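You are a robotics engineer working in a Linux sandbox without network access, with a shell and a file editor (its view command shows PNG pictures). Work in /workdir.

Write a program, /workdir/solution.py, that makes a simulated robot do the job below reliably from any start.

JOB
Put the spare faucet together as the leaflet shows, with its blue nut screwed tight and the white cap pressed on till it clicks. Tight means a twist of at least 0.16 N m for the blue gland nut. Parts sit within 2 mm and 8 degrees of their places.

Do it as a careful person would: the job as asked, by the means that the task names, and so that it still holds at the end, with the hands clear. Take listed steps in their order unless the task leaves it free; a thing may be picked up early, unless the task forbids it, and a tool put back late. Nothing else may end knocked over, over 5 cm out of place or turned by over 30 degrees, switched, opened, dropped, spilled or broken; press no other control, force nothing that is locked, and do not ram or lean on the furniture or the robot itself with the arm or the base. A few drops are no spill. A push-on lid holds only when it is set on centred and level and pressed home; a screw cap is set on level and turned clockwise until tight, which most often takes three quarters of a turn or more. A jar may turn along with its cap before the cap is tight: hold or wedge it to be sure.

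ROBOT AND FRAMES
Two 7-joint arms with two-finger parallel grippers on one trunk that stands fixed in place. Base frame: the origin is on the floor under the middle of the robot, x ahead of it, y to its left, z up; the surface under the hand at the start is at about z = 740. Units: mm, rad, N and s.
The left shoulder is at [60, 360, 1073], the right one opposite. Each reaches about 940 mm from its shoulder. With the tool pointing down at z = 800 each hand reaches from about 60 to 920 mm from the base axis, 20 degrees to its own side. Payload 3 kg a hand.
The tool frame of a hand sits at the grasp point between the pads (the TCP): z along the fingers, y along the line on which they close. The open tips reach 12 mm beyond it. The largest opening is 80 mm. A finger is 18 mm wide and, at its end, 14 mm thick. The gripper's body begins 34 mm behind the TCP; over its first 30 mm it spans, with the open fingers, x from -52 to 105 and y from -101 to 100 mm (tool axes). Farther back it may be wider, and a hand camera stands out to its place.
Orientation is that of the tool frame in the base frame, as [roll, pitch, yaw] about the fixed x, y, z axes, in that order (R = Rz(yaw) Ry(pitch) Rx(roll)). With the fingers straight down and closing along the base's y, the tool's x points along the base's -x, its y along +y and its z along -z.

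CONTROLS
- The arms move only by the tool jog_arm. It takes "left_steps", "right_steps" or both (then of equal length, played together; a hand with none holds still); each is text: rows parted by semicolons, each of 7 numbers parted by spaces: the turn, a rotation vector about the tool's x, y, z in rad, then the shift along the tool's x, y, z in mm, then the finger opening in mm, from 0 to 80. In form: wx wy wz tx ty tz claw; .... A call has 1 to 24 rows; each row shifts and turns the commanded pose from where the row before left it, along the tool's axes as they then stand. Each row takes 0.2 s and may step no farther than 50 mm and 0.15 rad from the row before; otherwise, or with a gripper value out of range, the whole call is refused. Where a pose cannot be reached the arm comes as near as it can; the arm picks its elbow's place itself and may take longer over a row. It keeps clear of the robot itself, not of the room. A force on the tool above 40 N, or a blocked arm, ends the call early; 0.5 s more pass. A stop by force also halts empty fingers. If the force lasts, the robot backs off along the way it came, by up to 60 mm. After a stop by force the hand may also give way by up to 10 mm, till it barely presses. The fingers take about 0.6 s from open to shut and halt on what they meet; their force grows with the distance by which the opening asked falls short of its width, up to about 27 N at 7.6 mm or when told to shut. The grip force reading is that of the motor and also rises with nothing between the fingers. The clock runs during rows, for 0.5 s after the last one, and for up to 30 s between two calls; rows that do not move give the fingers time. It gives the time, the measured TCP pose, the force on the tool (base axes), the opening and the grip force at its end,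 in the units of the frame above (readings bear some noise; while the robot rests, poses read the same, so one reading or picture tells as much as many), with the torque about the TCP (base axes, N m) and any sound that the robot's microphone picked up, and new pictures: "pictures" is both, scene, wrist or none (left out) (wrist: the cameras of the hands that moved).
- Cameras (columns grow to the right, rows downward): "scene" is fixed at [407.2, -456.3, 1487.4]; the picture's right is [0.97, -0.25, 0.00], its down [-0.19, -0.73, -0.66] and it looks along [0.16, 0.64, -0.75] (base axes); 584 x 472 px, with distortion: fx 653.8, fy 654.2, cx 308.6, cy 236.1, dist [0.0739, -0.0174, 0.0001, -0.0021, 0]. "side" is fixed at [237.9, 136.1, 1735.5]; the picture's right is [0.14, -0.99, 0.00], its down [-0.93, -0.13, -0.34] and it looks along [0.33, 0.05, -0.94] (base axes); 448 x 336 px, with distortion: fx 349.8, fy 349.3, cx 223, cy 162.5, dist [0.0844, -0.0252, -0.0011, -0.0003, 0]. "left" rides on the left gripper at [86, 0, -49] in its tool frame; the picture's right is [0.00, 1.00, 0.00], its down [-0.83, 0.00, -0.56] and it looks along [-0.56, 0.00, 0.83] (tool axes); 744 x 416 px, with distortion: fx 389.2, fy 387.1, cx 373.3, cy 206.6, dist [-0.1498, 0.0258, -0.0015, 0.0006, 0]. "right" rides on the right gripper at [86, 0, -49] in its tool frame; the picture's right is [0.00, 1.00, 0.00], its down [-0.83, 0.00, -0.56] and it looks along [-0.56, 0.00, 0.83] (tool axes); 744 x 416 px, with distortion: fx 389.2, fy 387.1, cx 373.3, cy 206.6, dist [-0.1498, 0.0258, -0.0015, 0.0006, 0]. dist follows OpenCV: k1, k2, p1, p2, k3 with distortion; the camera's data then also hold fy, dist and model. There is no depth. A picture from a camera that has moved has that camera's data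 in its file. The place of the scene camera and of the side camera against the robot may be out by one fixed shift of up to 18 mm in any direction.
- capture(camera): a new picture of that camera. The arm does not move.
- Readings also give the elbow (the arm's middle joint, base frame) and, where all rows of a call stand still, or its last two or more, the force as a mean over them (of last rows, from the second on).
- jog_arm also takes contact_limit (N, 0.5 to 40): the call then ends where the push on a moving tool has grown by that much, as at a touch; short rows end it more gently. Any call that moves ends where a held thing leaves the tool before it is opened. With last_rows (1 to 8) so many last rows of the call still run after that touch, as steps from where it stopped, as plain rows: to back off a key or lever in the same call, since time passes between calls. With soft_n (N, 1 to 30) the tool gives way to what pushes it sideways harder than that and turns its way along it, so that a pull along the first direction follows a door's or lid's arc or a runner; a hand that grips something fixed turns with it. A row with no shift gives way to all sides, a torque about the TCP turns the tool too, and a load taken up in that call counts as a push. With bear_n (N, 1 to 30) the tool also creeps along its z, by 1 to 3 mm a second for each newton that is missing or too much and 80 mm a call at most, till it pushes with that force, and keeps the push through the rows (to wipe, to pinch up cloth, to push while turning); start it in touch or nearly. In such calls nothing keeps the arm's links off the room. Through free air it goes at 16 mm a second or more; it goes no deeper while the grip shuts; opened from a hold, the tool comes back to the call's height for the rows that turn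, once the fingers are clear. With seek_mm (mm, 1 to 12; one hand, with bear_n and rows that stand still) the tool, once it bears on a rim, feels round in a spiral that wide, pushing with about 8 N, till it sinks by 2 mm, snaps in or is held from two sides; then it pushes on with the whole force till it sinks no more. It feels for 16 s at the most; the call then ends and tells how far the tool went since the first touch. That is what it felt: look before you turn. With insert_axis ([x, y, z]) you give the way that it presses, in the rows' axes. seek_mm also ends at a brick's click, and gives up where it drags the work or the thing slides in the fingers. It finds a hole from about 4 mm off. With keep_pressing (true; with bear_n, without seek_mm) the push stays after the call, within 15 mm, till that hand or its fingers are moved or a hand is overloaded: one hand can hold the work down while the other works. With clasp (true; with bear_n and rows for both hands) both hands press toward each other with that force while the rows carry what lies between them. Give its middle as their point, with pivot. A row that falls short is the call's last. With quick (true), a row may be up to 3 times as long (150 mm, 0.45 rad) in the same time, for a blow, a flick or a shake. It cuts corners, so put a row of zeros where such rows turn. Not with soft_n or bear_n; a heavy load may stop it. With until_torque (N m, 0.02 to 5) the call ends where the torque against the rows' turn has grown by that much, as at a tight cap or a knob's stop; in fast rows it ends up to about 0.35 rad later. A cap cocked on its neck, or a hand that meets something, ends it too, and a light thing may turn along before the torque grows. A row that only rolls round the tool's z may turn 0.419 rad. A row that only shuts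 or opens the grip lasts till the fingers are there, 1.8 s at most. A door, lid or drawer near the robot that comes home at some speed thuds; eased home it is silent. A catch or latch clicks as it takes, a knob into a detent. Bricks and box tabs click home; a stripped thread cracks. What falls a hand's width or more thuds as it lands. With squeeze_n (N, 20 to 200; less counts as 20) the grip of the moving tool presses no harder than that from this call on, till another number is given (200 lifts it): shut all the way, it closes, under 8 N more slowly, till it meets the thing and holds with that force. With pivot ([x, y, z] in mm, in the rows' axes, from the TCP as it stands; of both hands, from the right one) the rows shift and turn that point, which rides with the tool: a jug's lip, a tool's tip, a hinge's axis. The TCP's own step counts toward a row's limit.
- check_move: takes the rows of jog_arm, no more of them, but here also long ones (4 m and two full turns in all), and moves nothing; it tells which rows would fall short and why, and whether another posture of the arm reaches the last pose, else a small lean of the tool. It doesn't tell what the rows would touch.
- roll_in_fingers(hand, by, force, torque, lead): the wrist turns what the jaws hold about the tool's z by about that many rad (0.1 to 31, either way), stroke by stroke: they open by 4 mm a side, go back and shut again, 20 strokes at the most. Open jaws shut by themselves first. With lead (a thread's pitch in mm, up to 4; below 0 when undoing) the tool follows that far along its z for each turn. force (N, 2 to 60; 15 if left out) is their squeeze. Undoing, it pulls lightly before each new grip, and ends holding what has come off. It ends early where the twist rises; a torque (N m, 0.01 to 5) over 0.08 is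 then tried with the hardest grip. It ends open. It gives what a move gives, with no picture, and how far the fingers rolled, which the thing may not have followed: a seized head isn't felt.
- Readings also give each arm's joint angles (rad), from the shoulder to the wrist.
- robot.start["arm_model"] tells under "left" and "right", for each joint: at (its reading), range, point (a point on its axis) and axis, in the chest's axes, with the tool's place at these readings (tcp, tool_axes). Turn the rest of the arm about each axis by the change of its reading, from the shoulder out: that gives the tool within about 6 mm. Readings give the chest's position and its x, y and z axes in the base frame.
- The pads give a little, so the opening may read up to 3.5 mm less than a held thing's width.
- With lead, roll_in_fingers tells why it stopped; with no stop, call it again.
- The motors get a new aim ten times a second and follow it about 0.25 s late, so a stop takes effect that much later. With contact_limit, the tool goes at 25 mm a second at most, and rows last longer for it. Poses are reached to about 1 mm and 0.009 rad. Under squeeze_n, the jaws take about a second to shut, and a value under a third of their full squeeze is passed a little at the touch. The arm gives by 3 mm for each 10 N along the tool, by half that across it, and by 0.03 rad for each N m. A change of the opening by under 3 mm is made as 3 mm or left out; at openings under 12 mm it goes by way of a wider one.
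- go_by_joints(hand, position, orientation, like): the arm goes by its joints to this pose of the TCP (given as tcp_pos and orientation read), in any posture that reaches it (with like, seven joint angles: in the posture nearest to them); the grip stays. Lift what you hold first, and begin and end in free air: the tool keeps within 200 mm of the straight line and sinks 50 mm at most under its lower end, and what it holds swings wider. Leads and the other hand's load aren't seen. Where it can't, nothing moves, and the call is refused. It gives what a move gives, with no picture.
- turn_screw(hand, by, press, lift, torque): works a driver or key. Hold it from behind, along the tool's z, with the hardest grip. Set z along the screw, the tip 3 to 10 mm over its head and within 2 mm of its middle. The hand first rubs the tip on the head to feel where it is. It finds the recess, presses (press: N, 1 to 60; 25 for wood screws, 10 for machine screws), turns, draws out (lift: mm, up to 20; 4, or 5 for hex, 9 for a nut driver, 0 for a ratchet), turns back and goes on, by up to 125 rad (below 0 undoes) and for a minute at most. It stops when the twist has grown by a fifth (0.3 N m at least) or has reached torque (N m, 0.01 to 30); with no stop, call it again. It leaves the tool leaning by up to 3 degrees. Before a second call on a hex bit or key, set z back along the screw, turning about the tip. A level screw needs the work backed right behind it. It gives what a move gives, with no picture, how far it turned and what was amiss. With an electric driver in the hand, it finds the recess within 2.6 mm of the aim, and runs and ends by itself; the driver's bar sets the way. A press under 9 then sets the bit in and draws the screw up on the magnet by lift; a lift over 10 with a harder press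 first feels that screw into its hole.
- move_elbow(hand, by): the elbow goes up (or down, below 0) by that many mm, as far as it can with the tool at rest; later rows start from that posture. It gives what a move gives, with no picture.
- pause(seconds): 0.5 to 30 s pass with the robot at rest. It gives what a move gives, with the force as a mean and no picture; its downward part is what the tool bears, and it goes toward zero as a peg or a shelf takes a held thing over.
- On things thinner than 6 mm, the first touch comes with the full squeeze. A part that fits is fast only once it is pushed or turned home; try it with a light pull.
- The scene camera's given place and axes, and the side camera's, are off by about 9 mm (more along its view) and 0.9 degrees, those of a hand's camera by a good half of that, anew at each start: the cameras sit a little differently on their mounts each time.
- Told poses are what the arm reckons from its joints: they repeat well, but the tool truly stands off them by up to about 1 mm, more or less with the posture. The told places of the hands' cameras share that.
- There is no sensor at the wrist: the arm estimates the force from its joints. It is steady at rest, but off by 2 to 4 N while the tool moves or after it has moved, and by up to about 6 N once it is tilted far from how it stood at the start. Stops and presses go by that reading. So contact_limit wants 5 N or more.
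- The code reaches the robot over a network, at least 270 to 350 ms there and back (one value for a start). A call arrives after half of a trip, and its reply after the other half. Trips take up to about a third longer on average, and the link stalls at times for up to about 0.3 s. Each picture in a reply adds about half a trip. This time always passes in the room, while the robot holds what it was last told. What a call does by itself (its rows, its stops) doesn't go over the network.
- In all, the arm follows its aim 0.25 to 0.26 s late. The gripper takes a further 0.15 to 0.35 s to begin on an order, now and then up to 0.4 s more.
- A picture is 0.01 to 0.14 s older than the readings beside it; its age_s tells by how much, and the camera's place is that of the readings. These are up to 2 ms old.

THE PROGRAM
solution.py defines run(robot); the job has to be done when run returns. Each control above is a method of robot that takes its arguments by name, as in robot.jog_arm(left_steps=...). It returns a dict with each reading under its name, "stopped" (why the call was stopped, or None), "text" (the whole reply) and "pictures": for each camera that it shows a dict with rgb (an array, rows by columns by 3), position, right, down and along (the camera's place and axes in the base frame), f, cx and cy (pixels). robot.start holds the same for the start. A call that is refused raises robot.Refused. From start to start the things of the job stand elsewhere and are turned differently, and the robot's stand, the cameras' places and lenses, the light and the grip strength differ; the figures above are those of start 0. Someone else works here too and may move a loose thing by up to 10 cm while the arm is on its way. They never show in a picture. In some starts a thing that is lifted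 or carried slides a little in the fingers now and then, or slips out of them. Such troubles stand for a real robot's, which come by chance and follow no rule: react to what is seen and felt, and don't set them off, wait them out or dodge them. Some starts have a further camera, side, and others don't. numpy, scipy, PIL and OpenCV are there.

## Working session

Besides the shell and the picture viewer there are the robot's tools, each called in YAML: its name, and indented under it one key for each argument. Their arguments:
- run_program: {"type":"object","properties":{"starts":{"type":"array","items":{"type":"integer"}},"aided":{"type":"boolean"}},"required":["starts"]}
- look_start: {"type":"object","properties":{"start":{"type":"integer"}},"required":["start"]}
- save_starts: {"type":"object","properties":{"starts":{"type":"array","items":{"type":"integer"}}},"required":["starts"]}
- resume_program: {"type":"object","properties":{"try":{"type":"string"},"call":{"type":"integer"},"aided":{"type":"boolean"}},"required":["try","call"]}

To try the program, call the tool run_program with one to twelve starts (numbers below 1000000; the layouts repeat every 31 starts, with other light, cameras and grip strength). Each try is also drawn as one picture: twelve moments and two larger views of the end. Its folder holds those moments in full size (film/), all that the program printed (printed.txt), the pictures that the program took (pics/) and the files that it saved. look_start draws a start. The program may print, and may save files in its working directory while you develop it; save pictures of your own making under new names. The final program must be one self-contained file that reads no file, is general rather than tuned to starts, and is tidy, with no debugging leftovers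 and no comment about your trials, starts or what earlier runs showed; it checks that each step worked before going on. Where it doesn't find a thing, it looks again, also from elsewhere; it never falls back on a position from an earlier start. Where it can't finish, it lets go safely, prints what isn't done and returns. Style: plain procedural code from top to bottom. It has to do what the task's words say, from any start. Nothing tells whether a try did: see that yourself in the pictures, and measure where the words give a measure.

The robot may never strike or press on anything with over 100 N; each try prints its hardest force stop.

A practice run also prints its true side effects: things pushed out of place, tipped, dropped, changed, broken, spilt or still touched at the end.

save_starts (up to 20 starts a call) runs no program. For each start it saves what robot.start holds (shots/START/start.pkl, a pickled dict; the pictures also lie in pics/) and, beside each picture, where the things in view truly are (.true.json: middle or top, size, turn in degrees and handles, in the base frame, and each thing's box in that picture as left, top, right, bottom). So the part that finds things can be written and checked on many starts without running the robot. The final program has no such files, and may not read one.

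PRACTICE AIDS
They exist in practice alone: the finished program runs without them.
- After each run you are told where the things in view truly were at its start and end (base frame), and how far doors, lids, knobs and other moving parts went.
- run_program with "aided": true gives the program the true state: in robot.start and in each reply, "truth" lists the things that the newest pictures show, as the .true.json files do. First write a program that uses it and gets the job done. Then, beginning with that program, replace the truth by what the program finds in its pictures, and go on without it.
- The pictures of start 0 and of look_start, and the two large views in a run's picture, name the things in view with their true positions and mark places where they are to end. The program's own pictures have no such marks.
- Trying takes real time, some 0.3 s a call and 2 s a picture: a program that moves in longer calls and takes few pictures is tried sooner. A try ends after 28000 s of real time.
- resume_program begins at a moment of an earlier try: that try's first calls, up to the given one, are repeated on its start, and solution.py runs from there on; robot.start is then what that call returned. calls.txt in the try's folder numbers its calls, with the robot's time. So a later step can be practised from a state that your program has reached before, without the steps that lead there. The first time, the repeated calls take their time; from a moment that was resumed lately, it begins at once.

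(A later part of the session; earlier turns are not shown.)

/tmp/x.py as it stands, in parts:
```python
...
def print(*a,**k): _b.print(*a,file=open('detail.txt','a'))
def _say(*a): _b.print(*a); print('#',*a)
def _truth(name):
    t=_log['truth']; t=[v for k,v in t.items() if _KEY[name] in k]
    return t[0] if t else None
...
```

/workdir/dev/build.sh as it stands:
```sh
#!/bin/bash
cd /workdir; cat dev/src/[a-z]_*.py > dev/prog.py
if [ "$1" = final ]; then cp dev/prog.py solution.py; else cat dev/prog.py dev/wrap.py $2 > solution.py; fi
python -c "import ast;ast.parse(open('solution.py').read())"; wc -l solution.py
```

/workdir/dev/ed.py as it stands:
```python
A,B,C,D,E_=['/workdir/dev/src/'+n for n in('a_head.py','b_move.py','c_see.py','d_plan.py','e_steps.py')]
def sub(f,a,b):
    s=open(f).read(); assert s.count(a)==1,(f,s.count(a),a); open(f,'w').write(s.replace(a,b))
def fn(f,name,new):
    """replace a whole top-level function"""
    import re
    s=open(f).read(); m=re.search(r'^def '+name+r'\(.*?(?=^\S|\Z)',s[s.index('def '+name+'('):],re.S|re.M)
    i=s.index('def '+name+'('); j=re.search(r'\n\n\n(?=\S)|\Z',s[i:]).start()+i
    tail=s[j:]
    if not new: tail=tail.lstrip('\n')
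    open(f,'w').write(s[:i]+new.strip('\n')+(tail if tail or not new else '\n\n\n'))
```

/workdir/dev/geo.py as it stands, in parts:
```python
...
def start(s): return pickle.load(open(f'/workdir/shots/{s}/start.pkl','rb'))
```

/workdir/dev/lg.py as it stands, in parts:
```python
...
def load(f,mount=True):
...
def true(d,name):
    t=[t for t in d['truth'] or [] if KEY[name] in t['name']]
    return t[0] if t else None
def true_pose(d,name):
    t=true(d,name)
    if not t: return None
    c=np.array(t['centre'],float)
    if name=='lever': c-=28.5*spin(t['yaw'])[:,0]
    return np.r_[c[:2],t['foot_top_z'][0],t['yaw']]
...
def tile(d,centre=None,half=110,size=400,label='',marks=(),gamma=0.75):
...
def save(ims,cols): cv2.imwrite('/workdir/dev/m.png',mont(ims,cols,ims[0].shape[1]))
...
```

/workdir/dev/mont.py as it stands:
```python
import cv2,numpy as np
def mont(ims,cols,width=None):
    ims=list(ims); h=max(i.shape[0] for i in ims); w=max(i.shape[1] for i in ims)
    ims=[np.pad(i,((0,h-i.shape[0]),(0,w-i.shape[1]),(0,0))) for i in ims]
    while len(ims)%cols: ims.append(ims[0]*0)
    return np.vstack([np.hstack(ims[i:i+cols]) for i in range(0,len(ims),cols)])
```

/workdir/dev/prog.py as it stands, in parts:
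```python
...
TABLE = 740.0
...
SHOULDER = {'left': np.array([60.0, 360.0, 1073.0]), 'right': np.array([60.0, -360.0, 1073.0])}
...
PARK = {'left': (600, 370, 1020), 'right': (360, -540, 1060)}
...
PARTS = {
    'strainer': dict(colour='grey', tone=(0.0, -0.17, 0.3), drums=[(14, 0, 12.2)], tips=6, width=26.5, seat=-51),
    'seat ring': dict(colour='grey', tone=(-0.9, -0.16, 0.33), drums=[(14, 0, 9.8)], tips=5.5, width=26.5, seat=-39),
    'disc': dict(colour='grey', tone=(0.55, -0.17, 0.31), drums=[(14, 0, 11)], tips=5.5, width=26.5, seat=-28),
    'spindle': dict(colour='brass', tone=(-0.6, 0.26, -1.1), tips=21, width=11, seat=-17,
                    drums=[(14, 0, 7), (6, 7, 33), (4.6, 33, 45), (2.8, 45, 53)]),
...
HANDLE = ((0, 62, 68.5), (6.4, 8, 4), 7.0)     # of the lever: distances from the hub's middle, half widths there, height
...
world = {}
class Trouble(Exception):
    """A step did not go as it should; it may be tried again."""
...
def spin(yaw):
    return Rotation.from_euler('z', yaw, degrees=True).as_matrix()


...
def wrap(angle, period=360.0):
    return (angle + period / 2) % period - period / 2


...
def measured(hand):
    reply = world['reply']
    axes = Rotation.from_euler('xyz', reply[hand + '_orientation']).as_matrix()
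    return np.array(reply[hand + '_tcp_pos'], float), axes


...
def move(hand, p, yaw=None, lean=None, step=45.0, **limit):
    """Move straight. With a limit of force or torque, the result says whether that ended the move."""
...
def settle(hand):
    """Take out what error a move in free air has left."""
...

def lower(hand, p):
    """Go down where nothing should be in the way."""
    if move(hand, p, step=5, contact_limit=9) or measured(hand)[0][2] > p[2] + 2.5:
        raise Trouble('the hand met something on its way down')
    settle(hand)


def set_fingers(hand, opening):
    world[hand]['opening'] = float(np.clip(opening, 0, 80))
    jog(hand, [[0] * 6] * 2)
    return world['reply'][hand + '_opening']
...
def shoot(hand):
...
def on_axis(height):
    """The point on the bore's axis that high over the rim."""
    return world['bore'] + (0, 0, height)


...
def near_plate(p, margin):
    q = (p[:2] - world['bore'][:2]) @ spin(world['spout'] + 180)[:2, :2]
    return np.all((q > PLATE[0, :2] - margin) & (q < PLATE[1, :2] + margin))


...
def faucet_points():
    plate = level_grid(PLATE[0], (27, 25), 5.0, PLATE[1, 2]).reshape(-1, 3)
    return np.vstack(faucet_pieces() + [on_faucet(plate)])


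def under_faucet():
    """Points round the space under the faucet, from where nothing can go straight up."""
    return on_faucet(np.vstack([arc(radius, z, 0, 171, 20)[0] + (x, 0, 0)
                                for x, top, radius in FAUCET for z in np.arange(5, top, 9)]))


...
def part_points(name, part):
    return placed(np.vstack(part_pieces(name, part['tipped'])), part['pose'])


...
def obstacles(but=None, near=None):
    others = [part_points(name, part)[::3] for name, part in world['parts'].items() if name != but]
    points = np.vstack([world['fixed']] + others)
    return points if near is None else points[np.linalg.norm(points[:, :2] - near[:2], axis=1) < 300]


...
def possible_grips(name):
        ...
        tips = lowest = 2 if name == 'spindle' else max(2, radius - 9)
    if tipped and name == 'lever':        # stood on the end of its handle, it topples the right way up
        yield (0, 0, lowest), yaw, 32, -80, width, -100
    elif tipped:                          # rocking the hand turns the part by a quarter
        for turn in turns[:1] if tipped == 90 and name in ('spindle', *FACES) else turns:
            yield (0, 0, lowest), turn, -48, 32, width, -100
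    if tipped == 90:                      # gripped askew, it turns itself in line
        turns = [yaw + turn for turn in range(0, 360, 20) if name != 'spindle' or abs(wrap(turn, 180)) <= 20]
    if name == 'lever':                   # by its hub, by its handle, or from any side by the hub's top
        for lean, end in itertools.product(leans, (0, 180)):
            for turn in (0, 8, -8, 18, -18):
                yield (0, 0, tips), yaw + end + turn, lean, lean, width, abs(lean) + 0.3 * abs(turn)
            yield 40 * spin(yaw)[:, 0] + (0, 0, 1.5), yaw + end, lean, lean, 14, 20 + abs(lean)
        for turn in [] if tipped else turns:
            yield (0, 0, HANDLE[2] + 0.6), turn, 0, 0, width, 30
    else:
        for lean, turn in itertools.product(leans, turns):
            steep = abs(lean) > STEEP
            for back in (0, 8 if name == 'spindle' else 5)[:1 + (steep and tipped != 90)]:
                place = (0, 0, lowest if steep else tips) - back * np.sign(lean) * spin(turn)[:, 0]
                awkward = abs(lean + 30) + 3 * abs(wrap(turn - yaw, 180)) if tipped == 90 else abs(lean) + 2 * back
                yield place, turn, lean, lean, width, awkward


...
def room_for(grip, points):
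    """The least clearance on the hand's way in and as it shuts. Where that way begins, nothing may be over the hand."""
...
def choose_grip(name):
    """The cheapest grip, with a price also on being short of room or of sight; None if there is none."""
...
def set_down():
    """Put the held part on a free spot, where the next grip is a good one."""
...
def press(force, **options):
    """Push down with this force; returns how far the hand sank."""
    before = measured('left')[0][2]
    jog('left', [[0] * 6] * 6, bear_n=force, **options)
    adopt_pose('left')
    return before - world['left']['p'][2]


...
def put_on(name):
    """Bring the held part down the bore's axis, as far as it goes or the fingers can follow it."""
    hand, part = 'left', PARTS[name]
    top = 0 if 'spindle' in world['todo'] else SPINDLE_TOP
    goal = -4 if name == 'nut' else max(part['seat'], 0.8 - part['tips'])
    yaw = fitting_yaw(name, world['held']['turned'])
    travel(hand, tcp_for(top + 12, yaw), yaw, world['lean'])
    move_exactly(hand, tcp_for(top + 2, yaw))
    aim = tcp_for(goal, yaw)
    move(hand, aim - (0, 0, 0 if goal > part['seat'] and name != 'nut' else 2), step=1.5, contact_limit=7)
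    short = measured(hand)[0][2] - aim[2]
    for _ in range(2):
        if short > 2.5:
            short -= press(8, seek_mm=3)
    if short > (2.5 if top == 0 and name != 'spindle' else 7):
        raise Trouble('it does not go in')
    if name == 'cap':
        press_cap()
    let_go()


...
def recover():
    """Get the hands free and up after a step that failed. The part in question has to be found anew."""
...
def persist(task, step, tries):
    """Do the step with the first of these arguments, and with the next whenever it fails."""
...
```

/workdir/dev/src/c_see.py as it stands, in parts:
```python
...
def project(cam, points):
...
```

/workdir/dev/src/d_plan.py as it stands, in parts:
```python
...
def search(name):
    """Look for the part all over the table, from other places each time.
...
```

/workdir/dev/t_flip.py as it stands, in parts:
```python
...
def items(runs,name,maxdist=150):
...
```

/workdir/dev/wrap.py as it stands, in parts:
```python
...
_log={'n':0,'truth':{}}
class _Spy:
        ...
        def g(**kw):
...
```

run_program:
  starts: [4001,337,339,366]
  aided: true

```text
start 4001: the program ran to its end; ended at 995 s after 605 calls; force stops 2, the hardest at 40 N; side effects: none; picture: runs/058_start4001/film.png
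truly, at the start (base frame, mm): steel strainer cup middle [643.0, 419.0, 746.0], turned 145.0 degrees; black seat ring middle [573.0, 287.0, 745.0], turned -80.0 degrees; white valve disc middle [705.0, 444.0, 745.0], turned -44.0 degrees; brass spindle middle [640.0, 163.0, 766.0], turned 53.0 degrees; red packing ring middle [641.0, 80.0, 745.0], turned -175.0 degrees; blue faucet lever middle [702.0, 21.0, 746.0], turned -12.0 degrees; blue gland nut middle [531.0, -85.0, 748.0], turned -169.0 degrees; white lever cap middle [716.0, 361.0, 746.0], turned 145.0 degrees; faucet leaflet middle [940.0, 142.0, 873.0], turned -86.0 degrees
truly, at the end (base frame, mm): steel strainer cup middle [720.0, 120.0, 800.0], turned 140.0 degrees; black seat ring middle [720.0, 120.0, 811.0], turned -68.0 degrees; white valve disc middle [720.0, 120.0, 822.0], turned -88.0 degrees; brass spindle middle [720.0, 120.0, 854.0], turned 179.0 degrees; red packing ring middle [720.0, 120.0, 841.0], turned -86.0 degrees; blue faucet lever middle [692.0, 120.0, 867.0], turned 179.0 degrees; blue gland nut middle [720.0, 120.0, 844.0], turned -123.0 degrees; white lever cap middle [720.0, 120.0, 880.0], turned 145.0 degrees; fan wheel middle [620.0, -410.0, 761.0], turned -90.0 degrees; faucet leaflet middle [940.0, 142.0, 873.0], turned -86.0 degrees
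prepared [719.9 119.8] -180.0 lean 0 missing []
  plan spindle l -80 24 relay 24 w11 639 163 0 
  plan packing ring l 50 31 relay 31 w26.5 642 81 0 
  plan packing ring l -90 -34 relay -34 w26.5 642 81 0 
  plan lever l 60 0 relay 0 w22 677 27 352 
  plan lever l 60 0 relay 0 w22 674 27 349 
fitting the lever: the hand met something on its way down
  plan lever r 50 0 relay 0 w22 674 27 348 
   ~stop 765.7 stopped in row 1 (right hand): the force on the tool passed its limit at 40 N (the readings are from after the stop); the commanded pose is now the me [600.3, 370.0, 1020.1] 79.7
  plan lever l 60 0 relay 0 w22 676 27 350 
   ~stop 894.6 stopped in row 1 (left hand): the force on the tool passed its limit at 40 N (the readings are from after the stop); the commanded pose is now the mea [676.3, 26.4, 762.7] 22.1
   ~heard snap 976.9
END 11 elbow (413, 215.9) q7 2.8 cpu 29 pics 73 todo []

start 337: the program ran to its end; ended at 686 s after 405 calls; force stops 0; side effects: none; picture: runs/058_start337/film.png
truly, at the start (base frame, mm): steel strainer cup middle [552.0, 62.0, 746.0], turned -149.0 degrees; black seat ring middle [784.0, 167.0, 745.0], turned -89.0 degrees; white valve disc middle [641.0, 181.0, 745.0], turned -166.0 degrees; brass spindle middle [623.0, 97.0, 766.0], turned 31.0 degrees; red packing ring middle [569.0, 7.0, 745.0], turned -75.0 degrees; blue faucet lever middle [578.0, -72.0, 746.0], turned 118.0 degrees; blue gland nut middle [702.0, -77.0, 748.0], turned 77.0 degrees; white lever cap middle [707.0, 233.0, 746.0], turned 102.0 degrees; faucet leaflet middle [915.0, 14.0, 873.0], turned -91.0 degrees; blower side plate middle [737.0, -459.0, 765.0], turned -70.0 degrees; fan wheel middle [570.0, -460.0, 761.0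], turned -90.0 degrees
truly, at the end (base frame, mm): steel strainer cup middle [670.0, 70.0, 800.0], turned 70.0 degrees; black seat ring middle [670.0, 70.0, 811.0], turned -100.0 degrees; white valve disc middle [670.0, 70.0, 822.0], turned -82.0 degrees; brass spindle middle [670.0, 70.0, 854.0], turned 180.0 degrees; red packing ring middle [670.0, 70.0, 841.0], turned -104.0 degrees; blue faucet lever middle [642.0, 70.0, 867.0], turned 180.0 degrees; blue gland nut middle [670.0, 70.0, 844.0], turned 119.0 degrees; white lever cap middle [670.0, 70.0, 880.0], turned 112.0 degrees; fan wheel middle [570.0, -460.0, 761.0], turned -90.0 degrees
prepared [669.6  70.2] 179.5 lean 0 missing []
  plan spindle l -90 31 relay 31 w11 623 97 0 
   ~heard snap 673.2
END 8 elbow (357, 686.3) q7 2.995 cpu 18 pics 45 todo []

start 339: the program ran to its end; ended at 850 s after 516 calls; force stops 0; side effects: none; picture: runs/058_start339/film.png
truly, at the start (base frame, mm): steel strainer cup middle [566.0, 145.0, 746.0], turned -88.0 degrees; black seat ring middle [628.0, 97.0, 745.0], turned 6.0 degrees; white valve disc middle [620.0, 192.0, 745.0], turned -105.0 degrees; brass spindle middle [656.0, 7.0, 766.0], turned -48.0 degrees; red packing ring middle [489.0, 262.0, 745.0], turned -171.0 degrees; blue faucet lever middle [717.0, -91.0, 746.0], turned 13.0 degrees; blue gland nut middle [782.0, 209.0, 748.0], turned -83.0 degrees; white lever cap middle [524.0, 94.0, 746.0], turned -93.0 degrees
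truly, at the end (base frame, mm): steel strainer cup middle [720.0, 70.0, 800.0], turned -79.0 degrees; black seat ring middle [720.0, 70.0, 811.0], turned 86.0 degrees; white valve disc middle [720.0, 70.0, 822.0], turned -90.0 degrees; brass spindle middle [720.0, 70.0, 854.0], turned -89.0 degrees; red packing ring middle [720.0, 70.0, 841.0], turned -162.0 degrees; blue faucet lever middle [692.0, 70.0, 867.0], turned -179.0 degrees; blue gland nut middle [720.0, 70.0, 844.0], turned -48.0 degrees; white lever cap middle [720.0, 70.0, 880.0], turned -64.0 degrees; fan wheel middle [620.0, -460.0, 761.0], turned -90.0 degrees
prepared [721.   69.8] -180.0 lean 0 missing []
  plan strainer l -10 0 relay 0 w26.5 566 146 0 
  plan seat ring l -50 31 relay 31 w26.5 628 97 0 
  plan spindle l 70 16 relay 16 w11 656 10 0 
   ~heard snap 834.1
END 10 elbow (362, 27.8) q7 3.189 cpu 23 pics 57 todo []

start 366: the program ran to its end; ended at 698 s after 422 calls; force stops 0; side effects: none; picture: runs/058_start366/film.png
truly, at the start (base frame, mm): steel strainer cup middle [737.0, 488.0, 746.0], turned 159.0 degrees; black seat ring middle [617.0, 78.0, 745.0], turned 6.0 degrees; white valve disc middle [461.0, 336.0, 745.0], turned -10.0 degrees; brass spindle middle [680.0, 281.0, 766.0], turned 29.0 degrees; red packing ring middle [627.0, 420.0, 745.0], turned -105.0 degrees; blue faucet lever middle [711.0, 59.0, 746.0], turned -130.0 degrees; blue gland nut middle [575.0, -21.0, 748.0], turned 77.0 degrees; white lever cap middle [623.0, 195.0, 746.0], turned -99.0 degrees
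truly, at the end (base frame, mm): steel strainer cup middle [720.0, 171.0, 800.0], turned 149.0 degrees; black seat ring middle [720.0, 170.0, 811.0], turned -15.0 degrees; white valve disc middle [720.0, 170.0, 822.0], turned 90.0 degrees; brass spindle middle [720.0, 170.0, 854.0], turned 91.0 degrees; red packing ring middle [721.0, 170.0, 841.0], turned -115.0 degrees; blue faucet lever middle [692.0, 170.0, 867.0], turned -179.0 degrees; blue gland nut middle [720.0, 170.0, 844.0], turned 122.0 degrees; white lever cap middle [720.0, 170.0, 880.0], turned -5.0 degrees; faucet leaflet middle [931.0, 292.0, 873.0], turned -77.0 degrees; fan wheel middle [620.0, -360.0, 761.0], turned -90.0 degrees
prepared [720.1 170.1] -180.0 lean 0 missing []
  plan cap l -50 31 relay 31 w17 622 193 0 
   ~heard snap 684.5
END 9 elbow (415, 105.7) q7 2.149 cpu 16 pics 44 todo []
```

```bash
cd /workdir; awk '$2>690 && $2<900' runs/058_start4001/log.txt | grep -n "take\|grasp\|lower\|recover" | cut -c1-250 | head -40; cat dev/t_disc.py; python dev/t_disc.py 058
```

```text
40:463 757.8 move<move_exactly<approach<take r [673.8, 27.7, 809.8] y49.9 l-0.3 F[-1.1, 2.1, 0.8] Tz0.11 o38.7 e[ 325 -225 1207]   
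41:465 759.6 move<take<fit<persist r [673.4, 27.9, 781.9] y49.9 l-0.2 F[0.2, 1.7, -1.4] Tz0.05 o38.7 e[ 331 -221 1192]   
42:466 761.5 move<lower<grasp<take r [673.9, 28.2, 762.3] y49.8 l-0.1 F[-1.9, 2.3, 4.0] Tz0.08 o38.7 e[ 334 -218 1179] {'contact_limit': 9}  
43:467 762.5 move<settle<lower<grasp r [673.9, 28.1, 762.2] y49.8 l0.0 F[-3.6, 1.9, 8.1] Tz0.07 o38.4 e[ 334 -218 1179]   
44:468 763.5 move<settle<lower<grasp r [674.2, 28.3, 762.1] y49.8 l-0.0 F[-4.3, 1.2, 9.8] Tz0.01 o38.4 e[ 334 -218 1179]   
45:469 764.5 move<settle<lower<grasp r [674.2, 28.2, 762.0] y49.8 l0.2 F[-4.8, 1.5, 12.5] Tz0.05 o38.4 e[ 334 -218 1180]   
46:470 765.7 set_fingers<grasp<take<fit r [675.4, 28.7, 762.1] y50.2 l0.3 F[-1.4, 2.4, -0.9] Tz0.11 o22.1 e[ 334 -217 1179]   stopped in row 1 (right hand): the force on the tool passed its limit at 40 N (the readings are from after the
47:471 767.8 move<glide<rise<take r [673.7, 28.3, 927.1] y50.2 l0.3 F[0.1, 1.2, -1.0] Tz0.08 o0.0 e[ 298 -238 1261]   
98:529 879.8 glide<travel<approach<take l [677.0, 26.4, 924.7] y59.5 l0.3 F[1.2, 0.2, 0.2] Tz-0.1 o39.4 e[ 259  199 1276] {'hand': 'left', 'by': 100}  
102:534 885.3 move<move_exactly<approach<take l [676.6, 27.0, 810.4] y59.6 l0.2 F[-1.2, 1.8, -0.6] Tz0.1 o39.4 e[ 286  181 1226]   
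104:537 888.1 move<take<fit<persist l [676.2, 27.4, 783.0] y59.6 l0.2 F[-1.0, 1.7, -0.8] Tz-0.01 o39.4 e[ 293  177 1211]   
105:538 890.1 move<lower<grasp<take l [676.7, 26.8, 762.5] y59.6 l0.3 F[-0.1, 2.2, 4.7] Tz0.12 o39.4 e[ 298  175 1199] {'contact_limit': 9}  
106:539 891.1 move<settle<lower<grasp l [676.6, 26.8, 762.3] y59.5 l0.3 F[0.2, 0.9, 7.6] Tz0.11 o39.4 e[ 298  175 1199]   
107:540 892.1 move<settle<lower<grasp l [676.5, 26.9, 762.2] y59.5 l0.3 F[1.0, 0.6, 11.0] Tz0.13 o39.7 e[ 297  175 1200]   
108:541 893.1 move<settle<lower<grasp l [676.5, 26.7, 762.4] y60.0 l0.1 F[1.0, 1.0, 13.3] Tz0.0 o39.4 e[ 298  175 1199]   
109:542 894.6 set_fingers<grasp<take<fit l [676.3, 26.4, 762.7] y59.9 l-0.2 F[0.4, 2.6, -0.6] Tz0.13 o22.1 e[ 298  176 1199]   stopped in row 1 (left hand): the force on the tool passed its limit at 40 N (the readings are from after the 
110:543 896.6 move<glide<rise<take l [677.0, 27.0, 927.4] y59.9 l-0.2 F[0.2, 1.5, -2.5] Tz-0.17 o22.1 e[ 260  203 1278]   
import sys; sys.path.insert(0,'dev')
from lg import *
for run in sorted(sum([glob.glob(f'runs/{a}*') for a in sys.argv[1:]],[])):
    seq=[];last=None
    for f in sorted(glob.glob(run+'/p*.pkl')):
        d=pickle.load(open(f,'rb')); t=true(d,'disc'); s=true(d,'spindle')
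        if t and 815<t['centre'][2]<826 and t['centre'][0]>660:
            k=(int(wrap(t['yaw']-90,180)), int(wrap(s['yaw'],90)) if s and 850<s['centre'][2]<858 else None)
            if k!=last: seq.append(os.path.basename(f).split('_')[1][:4]+str(k))
            last=k
        elif s and 850<s['centre'][2]<858 and last and int(wrap(s['yaw'],90))!=last[1]:
            last=(last[0],int(wrap(s['yaw'],90))); seq.append(os.path.basename(f).split('_')[1][:4]+f'(?, {last[1]})')
    if seq: print(run[5:],*seq)
058_start337 disc(-5, None) disc(0, None) spin(8, 12) pack(8, -1) leve(8, 0)
058_start339 disc(1, None) spin(1, 1) pack(0, 1)
058_start366 disc(1, None) spin(1, 1) pack(0, 0) pack(0, 1)
058_start4001 disc(2, None) spin(2, -1)
```

```bash
cd /workdir; L=runs/058_start337/log.txt; n=$(grep -n "square_spindle" $L | head -1 | cut -d: -f1); sed -n "$((n-2)),$((n+36))p" $L | cut -c1-190 | sed 's/e\[[^]]*\]//; s/<fit<persist//; s/<persist//'; python - <<'EOF'
import sys; sys.path.insert(0,'dev')
from lg import *
for f in sorted(glob.glob('runs/058_start337/p*spindle*.pkl')):
    d=pickle.load(open(f,'rb')); t=true(d,'spindle'); print(os.path.basename(f),t and (t['centre'],t['yaw'],t['tilt']))
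ims=[]
for f in sorted(glob.glob('runs/058_start4001/p*lever_approach.pkl'))[:6]:
    d=load(f); p=true_pose(d,'lever'); print(d['n'],p,true(d,'lever')['size']); ims.append(tile(d,project(d['cam'],p[:3]+20*spin(p[3])[:,0]),130,420,str(d['n'])))
save(ims,3)
EOF
```

```text
199 293.1 move<move_exactly<approach<take l [429.3, -20.1, 805.3] y-49.8 l-0.2 F[-2.0, 0.1, -0.9] Tz0.04 o28.2    
201 295.1 move<take l [430.3, -21.2, 795.5] y-49.8 l-0.2 F[-1.2, 0.0, -1.6] Tz-0.01 o28.2    
202 296.4 move<lower<square_spindle<take l [429.9, -20.6, 788.1] y-49.8 l-0.2 F[-2.5, -0.9, -0.8] Tz-0.09 o28.2  {'contact_limit': 9}  
203 297.4 move<move_exactly<square_spindle<take l [429.9, -20.7, 788.2] y-49.8 l-0.2 F[-2.4, -0.8, -1.0] Tz-0.09 o28.2    
204 298.8 set_fingers<square_spindle<take<fit l [429.9, -20.8, 788.3] y-49.8 l-0.2 F[-2.7, -1.0, -1.0] Tz-0.11 o7.6    
205 300.4 set_fingers<square_spindle<take<fit l [429.9, -20.7, 788.3] y-49.8 l-0.2 F[-2.6, -0.8, -1.2] Tz-0.1 o27.6    
206 301.8 move<lower<grasp<take l [430.0, -21.0, 773.4] y-49.9 l-0.2 F[-0.9, -0.3, -0.7] Tz-0.03 o27.6  {'contact_limit': 9}  
207 303.6 set_fingers<grasp<take<fit l [429.9, -21.0, 773.4] y-49.9 l-0.2 F[-1.2, -0.4, -0.6] Tz-0.02 o11.2    
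208 305.7 move<glide<rise<take l [428.9, -21.5, 925.2] y-49.8 l-0.2 F[-1.1, -1.6, -1.4] Tz-0.09 o11.2    
209 308.7 move<glide<travel<put_on l [669.9, 70.4, 926.0] y-0.5 l0.4 F[-2.0, -0.9, -1.7] Tz0.02 o11.2    
210 310.0 glide<travel<put_on<fit l [670.1, 70.0, 925.7] y-0.5 l-0.0 F[-1.1, 0.9, -1.8] Tz0.08 o11.2  {'hand': 'left', 'by': 100}  
211 311.2 move<glide<travel<put_on l [669.3, 70.6, 891.1] y-0.5 l-0.0 F[-1.2, -0.8, -1.2] Tz0.0 o11.2    
212 312.2 move<settle<travel<put_on l [670.2, 69.5, 890.9] y-0.5 l-0.0 F[-2.1, -0.1, -1.0] Tz-0.11 o11.2    
213 313.3 move<settle<travel<put_on l [670.2, 70.5, 890.3] y-0.5 l-0.0 F[-0.6, -0.4, -1.7] Tz-0.04 o11.2    
214 314.4 move<move_exactly<put_on<fit l [670.0, 70.1, 880.5] y-0.5 l-0.0 F[-1.6, -0.8, -1.3] Tz0.12 o11.2    
215 316.5 move<put_on l [669.7, 70.2, 875.0] y-0.5 l-0.0 F[-0.7, -1.0, -1.4] Tz-0.08 o11.2  {'contact_limit': 7}  stopped in row 7 (left hand): the force on the 
216 334.7 press<put_on l [669.1, 69.8, 859.6] y0.9 l0.3 F[-3.1, -0.2, 7.9] Tz0.04 o11.4  {'bear_n': 8, 'seek_mm': 3}  
217 337.1 set_fingers<let_go<put_on<fit l [669.3, 69.8, 860.0] y1.0 l0.3 F[-2.6, 0.3, 0.5] Tz0.07 o28.4    
218 338.5 move<glide<rise<let_go l [667.5, 69.6, 919.8] y-0.0 l0.3 F[-1.0, -0.3, -0.5] Tz-0.29 o28.4    
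219 339.8 move<glide<travel<look_at_faucet l [714.7, 61.7, 921.5] y-1.0 l-0.2 F[-0.7, -1.0, 0.3] Tz0.05 o28.4    
220 340.8 move<settle<travel<look_at_faucet l [716.2, 63.5, 926.4] y0.1 l-0.2 F[-1.1, -0.7, -0.3] Tz-0.04 o28.4    
221 341.8 move<settle<travel<look_at_faucet l [716.0, 61.8, 926.4] y0.0 l-0.2 F[-1.4, -0.4, -1.4] Tz0.03 o28.4    
222 342.8 move<settle<travel<look_at_faucet l [716.0, 63.5, 926.7] y0.1 l-0.2 F[-0.2, -1.3, -1.3] Tz0.01 o28.4    
224 344.5 move<glide<travel<touch_top l [669.6, 70.7, 924.3] y-0.4 l0.2 F[-0.8, 0.1, -0.7] Tz0.12 o0.0    
225 345.5 move<glide<travel<touch_top l [669.7, 70.4, 907.6] y-0.4 l0.1 F[0.3, -1.0, -0.7] Tz0.02 o0.0    
226 348.8 move<touch_top<seat_spindle l [669.8, 70.4, 893.6] y-0.4 l0.1 F[-2.2, 0.4, -0.3] Tz-0.07 o0.0  {'contact_limit': 7}  stopped in row 12 (left hand): the for
227 350.8 press<seat_spindle l [670.7, 69.9, 892.7] y-0.4 l0.4 F[-3.8, 0.8, 11.2] Tz-0.02 o0.0  {'bear_n': 12}  
228 351.8 move<move_exactly<seat_spindle l [668.5, 70.8, 898.9] y-0.4 l-0.3 F[-0.8, -0.5, -1.1] Tz-0.09 o0.0    
229 352.8 move<settle<move_exactly<seat_spindle l [670.2, 70.0, 908.6] y-0.4 l0.6 F[-1.2, -1.5, -0.3] Tz-0.08 o0.0    
230 353.8 move<settle<move_exactly<seat_spindle l [669.1, 70.6, 907.1] y-0.4 l0.6 F[-1.0, -2.2, -1.0] Tz-0.08 o0.0    
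231 354.8 move<settle<move_exactly<seat_spindle l [670.1, 69.9, 907.3] y-0.4 l0.6 F[-0.7, -0.7, 0.0] Tz-0.08 o0.0    
232 356.4 set_fingers<seat_spindle l [670.1, 69.9, 907.3] y-0.4 l0.6 F[-0.6, -0.6, -0.1] Tz-0.07 o24.0    
233 358.6 move<lower<square_spindle<seat_spindle l [670.2, 70.4, 876.7] y-0.4 l0.6 F[-0.5, -0.7, 0.7] Tz0.02 o24.0  {'contact_limit': 9}  
234 359.7 move<move_exactly<square_spindle<seat_spindle l [670.2, 70.3, 876.8] y-0.4 l0.6 F[-0.4, -0.8, 0.9] Tz0.03 o24.0    
235 361.3 set_fingers<square_spindle<seat_spindle l [670.2, 70.3, 876.9] y-0.4 l0.6 F[-0.8, -1.5, 0.2] Tz0.01 o7.6    
236 362.9 set_fingers<square_spindle<seat_spindle l [670.2, 70.3, 876.9] y-0.4 l0.6 F[-1.1, -1.6, -0.1] Tz0.01 o24.4    
237 364.3 move<glide<rise<travel l [669.8, 70.7, 924.2] y-0.4 l0.6 F[-0.6, -0.6, -0.9] Tz-0.1 o43.6    
238 366.5 move<glide<travel<approach l [570.0, 6.9, 924.6] y30.0 l0.4 F[0.5, 0.2, -0.6] Tz0.1 o43.6    
239 368.1 move<glide<travel<approach l [570.1, 6.8, 812.3] y29.9 l0.3 F[-1.4, -0.4, -0.3] Tz-0.08 o43.6    
p027_spindle_approach.pkl ([623.0, 97.0, 766.0], 31.0, 0)
p028_spindle_approach.pkl ([623.0, 97.0, 766.0], 31.0, 0)
p029_spindle_approach.pkl ([430.0, -21.0, 766.0], 155.0, 0)
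p030_spindle_approach.pkl ([430.0, -21.0, 766.0], 155.0, 0)
p031_spindle_look_at_faucet.pkl ([670.0, 70.0, 854.0], -168.0, 0)
40 [674.12279338  26.92548319 740.         -12.        ] [80.0, 23.0, 12.0]
41 [674.12279338  26.92548319 740.         -12.        ] [80.0, 23.0, 12.0]
55 [674.12279338  26.92548319 740.         -12.        ] [80.0, 23.0, 12.0]
56 [674.12279338  26.92548319 740.         -12.        ] [80.0, 23.0, 12.0]
57 [675.85088229  27.45838225 740.          -9.        ] [80.0, 23.0, 12.0]
64 [675.85088229  27.45838225 740.          -9.        ] [80.0, 23.0, 12.0]
```

View /workdir/dev/m.png

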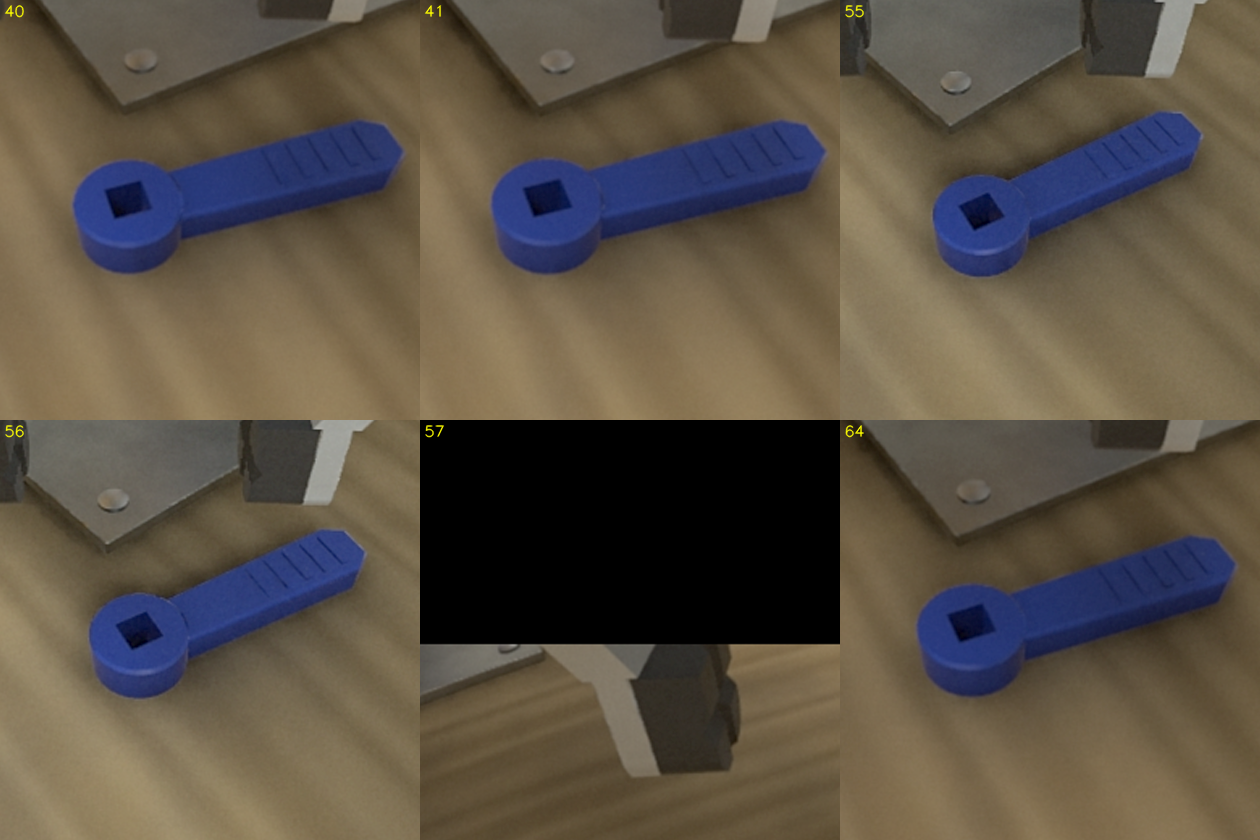

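```bash
cd /workdir; python - <<'EOF'
import glob,re,numpy as np
res=[]
for f in sorted(glob.glob('runs/0[45]*/log.txt')):
    L=open(f).read().split('\n'); F=lambda l: float(re.search(r'F\[[^,]*,[^,]*, ([^\]]*)\]',l)[1])
    i=0
    while i<len(L):
        if ' move<lower<' in L[i] and 'stopped' not in L[i]:
            j=i
            while j+1<len(L) and 'settle<lower' in L[j+1]: j+=1
            res.append((F(L[j])-F(L[i-1]),F(L[j]),f[5:-8],L[j].split()[0],L[i].split()[2],re.search(r' l(-?[\d.]+) ',L[j])[1])); i=j
        i+=1
d=np.array([r[0] for r in res]); print(len(d),np.percentile(d,[1,50,90,99]).round(1))
for r in sorted(res)[-14:]: print(round(r[0],1),*r[1:])
print('seeks:')
for f in sorted(glob.glob('runs/0[45]*/log.txt')):
    L=open(f).read().split('\n')
    for i,l in enumerate(L):
        if 'seek_mm' in l:
            z=lambda l: float(re.search(r' [lr] \[[^,]*,[^,]*, ([^\]]*)\]',l)[1])
            print(f[5:8],f[14:-8],z(L[i-1]),z(l),round(float(l.split()[1])-float(L[i-1].split()[1])),end=' | ')
EOF
```

```text
712 [-2.4  0.2  1.6  3.9]
2.8 1.5 042_start257 125 move<lower<take<fit 0.1
2.8 1.8 043_start259 822 move<lower<take<_fetch -33.8
2.9 2.4 047_start298 168 move<lower<align_disc<persist -0.2
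3.2 3.9 048_start286 450 move<lower<take<fit -48.0
3.3 0.5 042_start256 186 move<lower<square_spindle<seat_spindle -0.1
3.3 1.1 057_start333 370 move<lower<_run -48.6
4.0 5.7 043_start258 771 move<lower<take<_fetch -48.5
4.1 2.8 052_start331 258 move<lower<grasp<take 0.0
4.7 4.2 057_start333 270 move<lower<grasp<take 8.9
9.4 11.9 052_start333 128 move<lower<grasp<clear_mouth 0.3
13.9 12.5 058_start4001 469 move<lower<grasp<take 0.2
14.1 13.3 058_start4001 541 move<lower<grasp<take 0.1
19.5 20.3 049_start319 2185 move<lower<take<_fetch 0.1
23.9 23.4 049_start320 1142 move<lower<take<_fetch 24.2
seeks:
042 257 866.1 862.4 17 | 048 303 867.5 867.5 3 | 048 303 867.5 867.6 11 | 051 329 864.0 857.2 12 | 053 335 862.7 858.9 7 | 053 336 876.5 861.6 3 | 053 338 893.2 891.9 3 | 058 337 875.0 859.6 18 | 
```

```bash
cd /workdir; cat > /tmp/e.py <<'EOF'
import sys,re; sys.path.insert(0,'dev')
from ed import *
fn(B,'lower','''
def lower(hand, p):
    """Go down where nothing should be in the way."""
    free = world['reply'][hand + '_contact_force'][2]
    met = move(hand, p, step=5, contact_limit=9) or measured(hand)[0][2] > p[2] + 2.5
    if not met:
        settle(hand)
    if met or world['reply'][hand + '_contact_force'][2] > free + 9:
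        raise Trouble('the hand met something on its way down')
''')
sub(E_,"""    for _ in range(2):
        if short > 2.5:
            short -= press(8, seek_mm=3)
""","""    for options in ({}, {'seek_mm': 3}, {'seek_mm': 3}):          # feeling round at the bottom would turn the disc
        if short > 2.5:
            short -= press(8, **options)
""")
sub(D,"""    if name == 'lever':                   # by its hub, by its handle, or from any side by the hub's top
        for lean, end in itertools.product(leans, (0, 180)):
            for turn in (0, 8, -8, 18, -18):
                yield (0, 0, tips), yaw + end + turn, lean, lean, width, abs(lean) + 0.3 * abs(turn)
            yield 40 * spin(yaw)[:, 0] + (0, 0, 1.5), yaw + end, lean, lean, 14, 20 + abs(lean)
        for turn in [] if tipped else turns:
            yield (0, 0, HANDLE[2] + 0.6), turn, 0, 0, width, 30
""","""    if name == 'lever':                   # by its handle, or by its hub; far askew, a finger pushes the handle round
        for lean, end in itertools.product(leans, (0, 180)):
            yield 40 * spin(yaw)[:, 0] + (0, 0, 1.5), yaw + end, lean, lean, 14, 20 + abs(lean)
            for turn in (0, 8, -8, 18, -18):
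                yield (0, 0, tips), yaw + end + turn, lean, lean, width, abs(lean) + 0.3 * abs(turn)
            for turn in (28, -28, 38, -38):
                yield -3 * spin(yaw)[:, 0] + (0, 0, tips), yaw + end + turn, lean, lean, width, abs(lean) + abs(turn)
""")
EOF
python /tmp/e.py; dev/build.sh; export OMP_NUM_THREADS=1 OPENBLAS_NUM_THREADS=1
cat > dev/t_lev.py <<'EOF'
import sys,pickle,glob,time,re
import numpy as np
G={}; exec(open(sys.argv[1]).read(),G); globals().update({k:v for k,v in G.items() if k!='__builtins__'})
L={}
for f in sorted(glob.glob('runs/0[3-5]*/world.pkl')):
    w=pickle.load(open(f,'rb'))
    if len(w['parts'])==8 and 'bare' in w: L[int(re.search(r'start(\d+)',f)[1])%31]=f
N=int(sys.argv[2]); tot=0; bad=[]; first=[]; askew=0
for lay,f in sorted(L.items()):
    w=pickle.load(open(f,'rb')); world.clear(); world.update(w); world['failed']=[]; world['fallen']=None
    old=w['fixed']; q=(old-world['bore'])@spin(world['spout']+180)
    keep=~((q[:,0]>-95)&(q[:,0]<101)&(np.abs(q[:,1])<61)&(old[:,2]<TABLE+120))
    fit=[part_points(n,dict(pose=np.r_[on_axis(PARTS[n]['seat']),180],tipped=0))[::2] for n in ('spindle','nut')]
    world['fixed']=np.vstack([old[keep],faucet_points()]+fit); world['under']=under_faucet()
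    for h in SHOULDER: world[h].update(p=np.array(PARK[h],float))
    P=dict(w['parts']); rng=np.random.default_rng(lay); name='lever'
    for i in range(N):
        world['parts']={n:dict(P[n],tipped=0) for n in ('lever','cap')}
        d=rng.uniform(30,100)*spin(rng.uniform(0,360))[:,0]; part=dict(pose=P[name]['pose']+np.r_[d,rng.uniform(-20,20)]*(i>0),tipped=0); pts=part_points(name,part)
        others=obstacles(name); low=others[others[:,2]<pts[:,2].max()+2]
        if i and (cdist(pts[:,:2],low[:,:2]).min()<4 or near_plate(part['pose'],0)): continue
        world['parts'][name]=part; tot+=1; g=choose_grip(name)
        turn=g and round(wrap(g['yaw']-part['pose'][3],180))
        if not g: bad.append((lay,i,*np.round(part['pose'][:2]-world['bore'][:2]).astype(int).tolist(),round(wrap(part['pose'][3]))))
        elif abs(turn)>20:
            askew+=1
            if i==0: first.append((lay,turn,g['lean'],g['hand'][0],round(room_for(g,obstacles(name)))))
print(tot,'none',len(bad),'askew',askew,bad,first)
EOF
(timeout 570 python dev/t_lev.py dev/prog.py 25 > /tmp/m1.txt 2>&1 &); timeout 570 python dev/t_lev.py dev/prog.py 1; sleep 100; cat /tmp/m1.txt
```

```text
1488 solution.py
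30 none 0 askew 4 [] [(0, 38, -34, 'l', 13), (2, 38, 31, 'l', 11), (6, -38, 0.0, 'l', 3), (30, -38, 16, 'r', 16)]
661 none 5 askew 32 [(1, 9, 135, -80, -121), (1, 17, 139, -42, -128), (18, 19, 177, -216, 107), (30, 2, 127, -98, -95), (30, 12, 109, -101, -71)] [(0, 38, -34, 'l', 13), (2, 38, 31, 'l', 11), (6, -38, 0.0, 'l', 3), (30, -38, 16, 'r', 16)]
```

```bash
cd /workdir; cat > /tmp/e.py <<'EOF'
import sys,re; sys.path.insert(0,'dev')
from ed import *
sub(D,"""            for turn in (28, -28, 38, -38):
                yield -3 * spin(yaw)[:, 0] + (0, 0, tips), yaw + end + turn, lean, lean, width, abs(lean) + abs(turn)
""","""            for turn in (28, -28, 38, -38, 48, -48):
                yield spin(yaw + turn) @ (-4, 0, tips), yaw + end + turn, lean, lean, width + 1.5, abs(lean) + abs(turn)
""")
s=open('dev/x_drop.py').read(); head=s[:s.index("    rng=np.random")]
open('dev/x_lev.py','w').write(head+'''
    global possible_grips
    PG=possible_grips; name='lever'; world['todo']=[name]+[n for n in PARTS if n!=name]
    for want in _TURNS:
        def only(n):
            for g in PG(n):
                if want is None or 'held' in world or (abs(wrap(g[1]-world['parts'][n]['pose'][3],180)-want[0])<1 and g[2]==want[1]): yield g
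        possible_grips=only; n0=_log['n']
        try:
            persist('pick',take,[[name]]*2); H=world['held']; shoot(H['hand']); t=_truth(name)
            line=f"{want} {H['hand'][0]} turn {wrap(-H['turned'],180):.0f} lean {H['lean']} o{world['reply'][H['hand']+'_opening']} -> turn {wrap(H['yaw']-t['yaw'],180):.0f} tilt {t['tilt']} z {t['centre'][2]} pics {_log['n']-n0}"
            set_down(); _say(line)
        except (Lost,Trouble) as e: _say(want,'FAIL',e); recover()
        finally: possible_grips=PG
''')
EOF
python /tmp/e.py; (cat dev/x_lev.py; echo "_TURNS=[None,(48,0),(-48,31),(-38,0),(48,-34),(28,16),(-48,-49),(38,31)]") > /tmp/x.py; dev/build.sh dev /tmp/x.py;  python dev/t_lev.py dev/prog.py 1
```

```text
1521 solution.py
30 none 0 askew 4 [] [(0, 38, -34, 'l', 11), (2, 48, 24, 'l', 20), (6, 48, 31, 'l', 5), (30, -48, 9, 'r', 16)]
```

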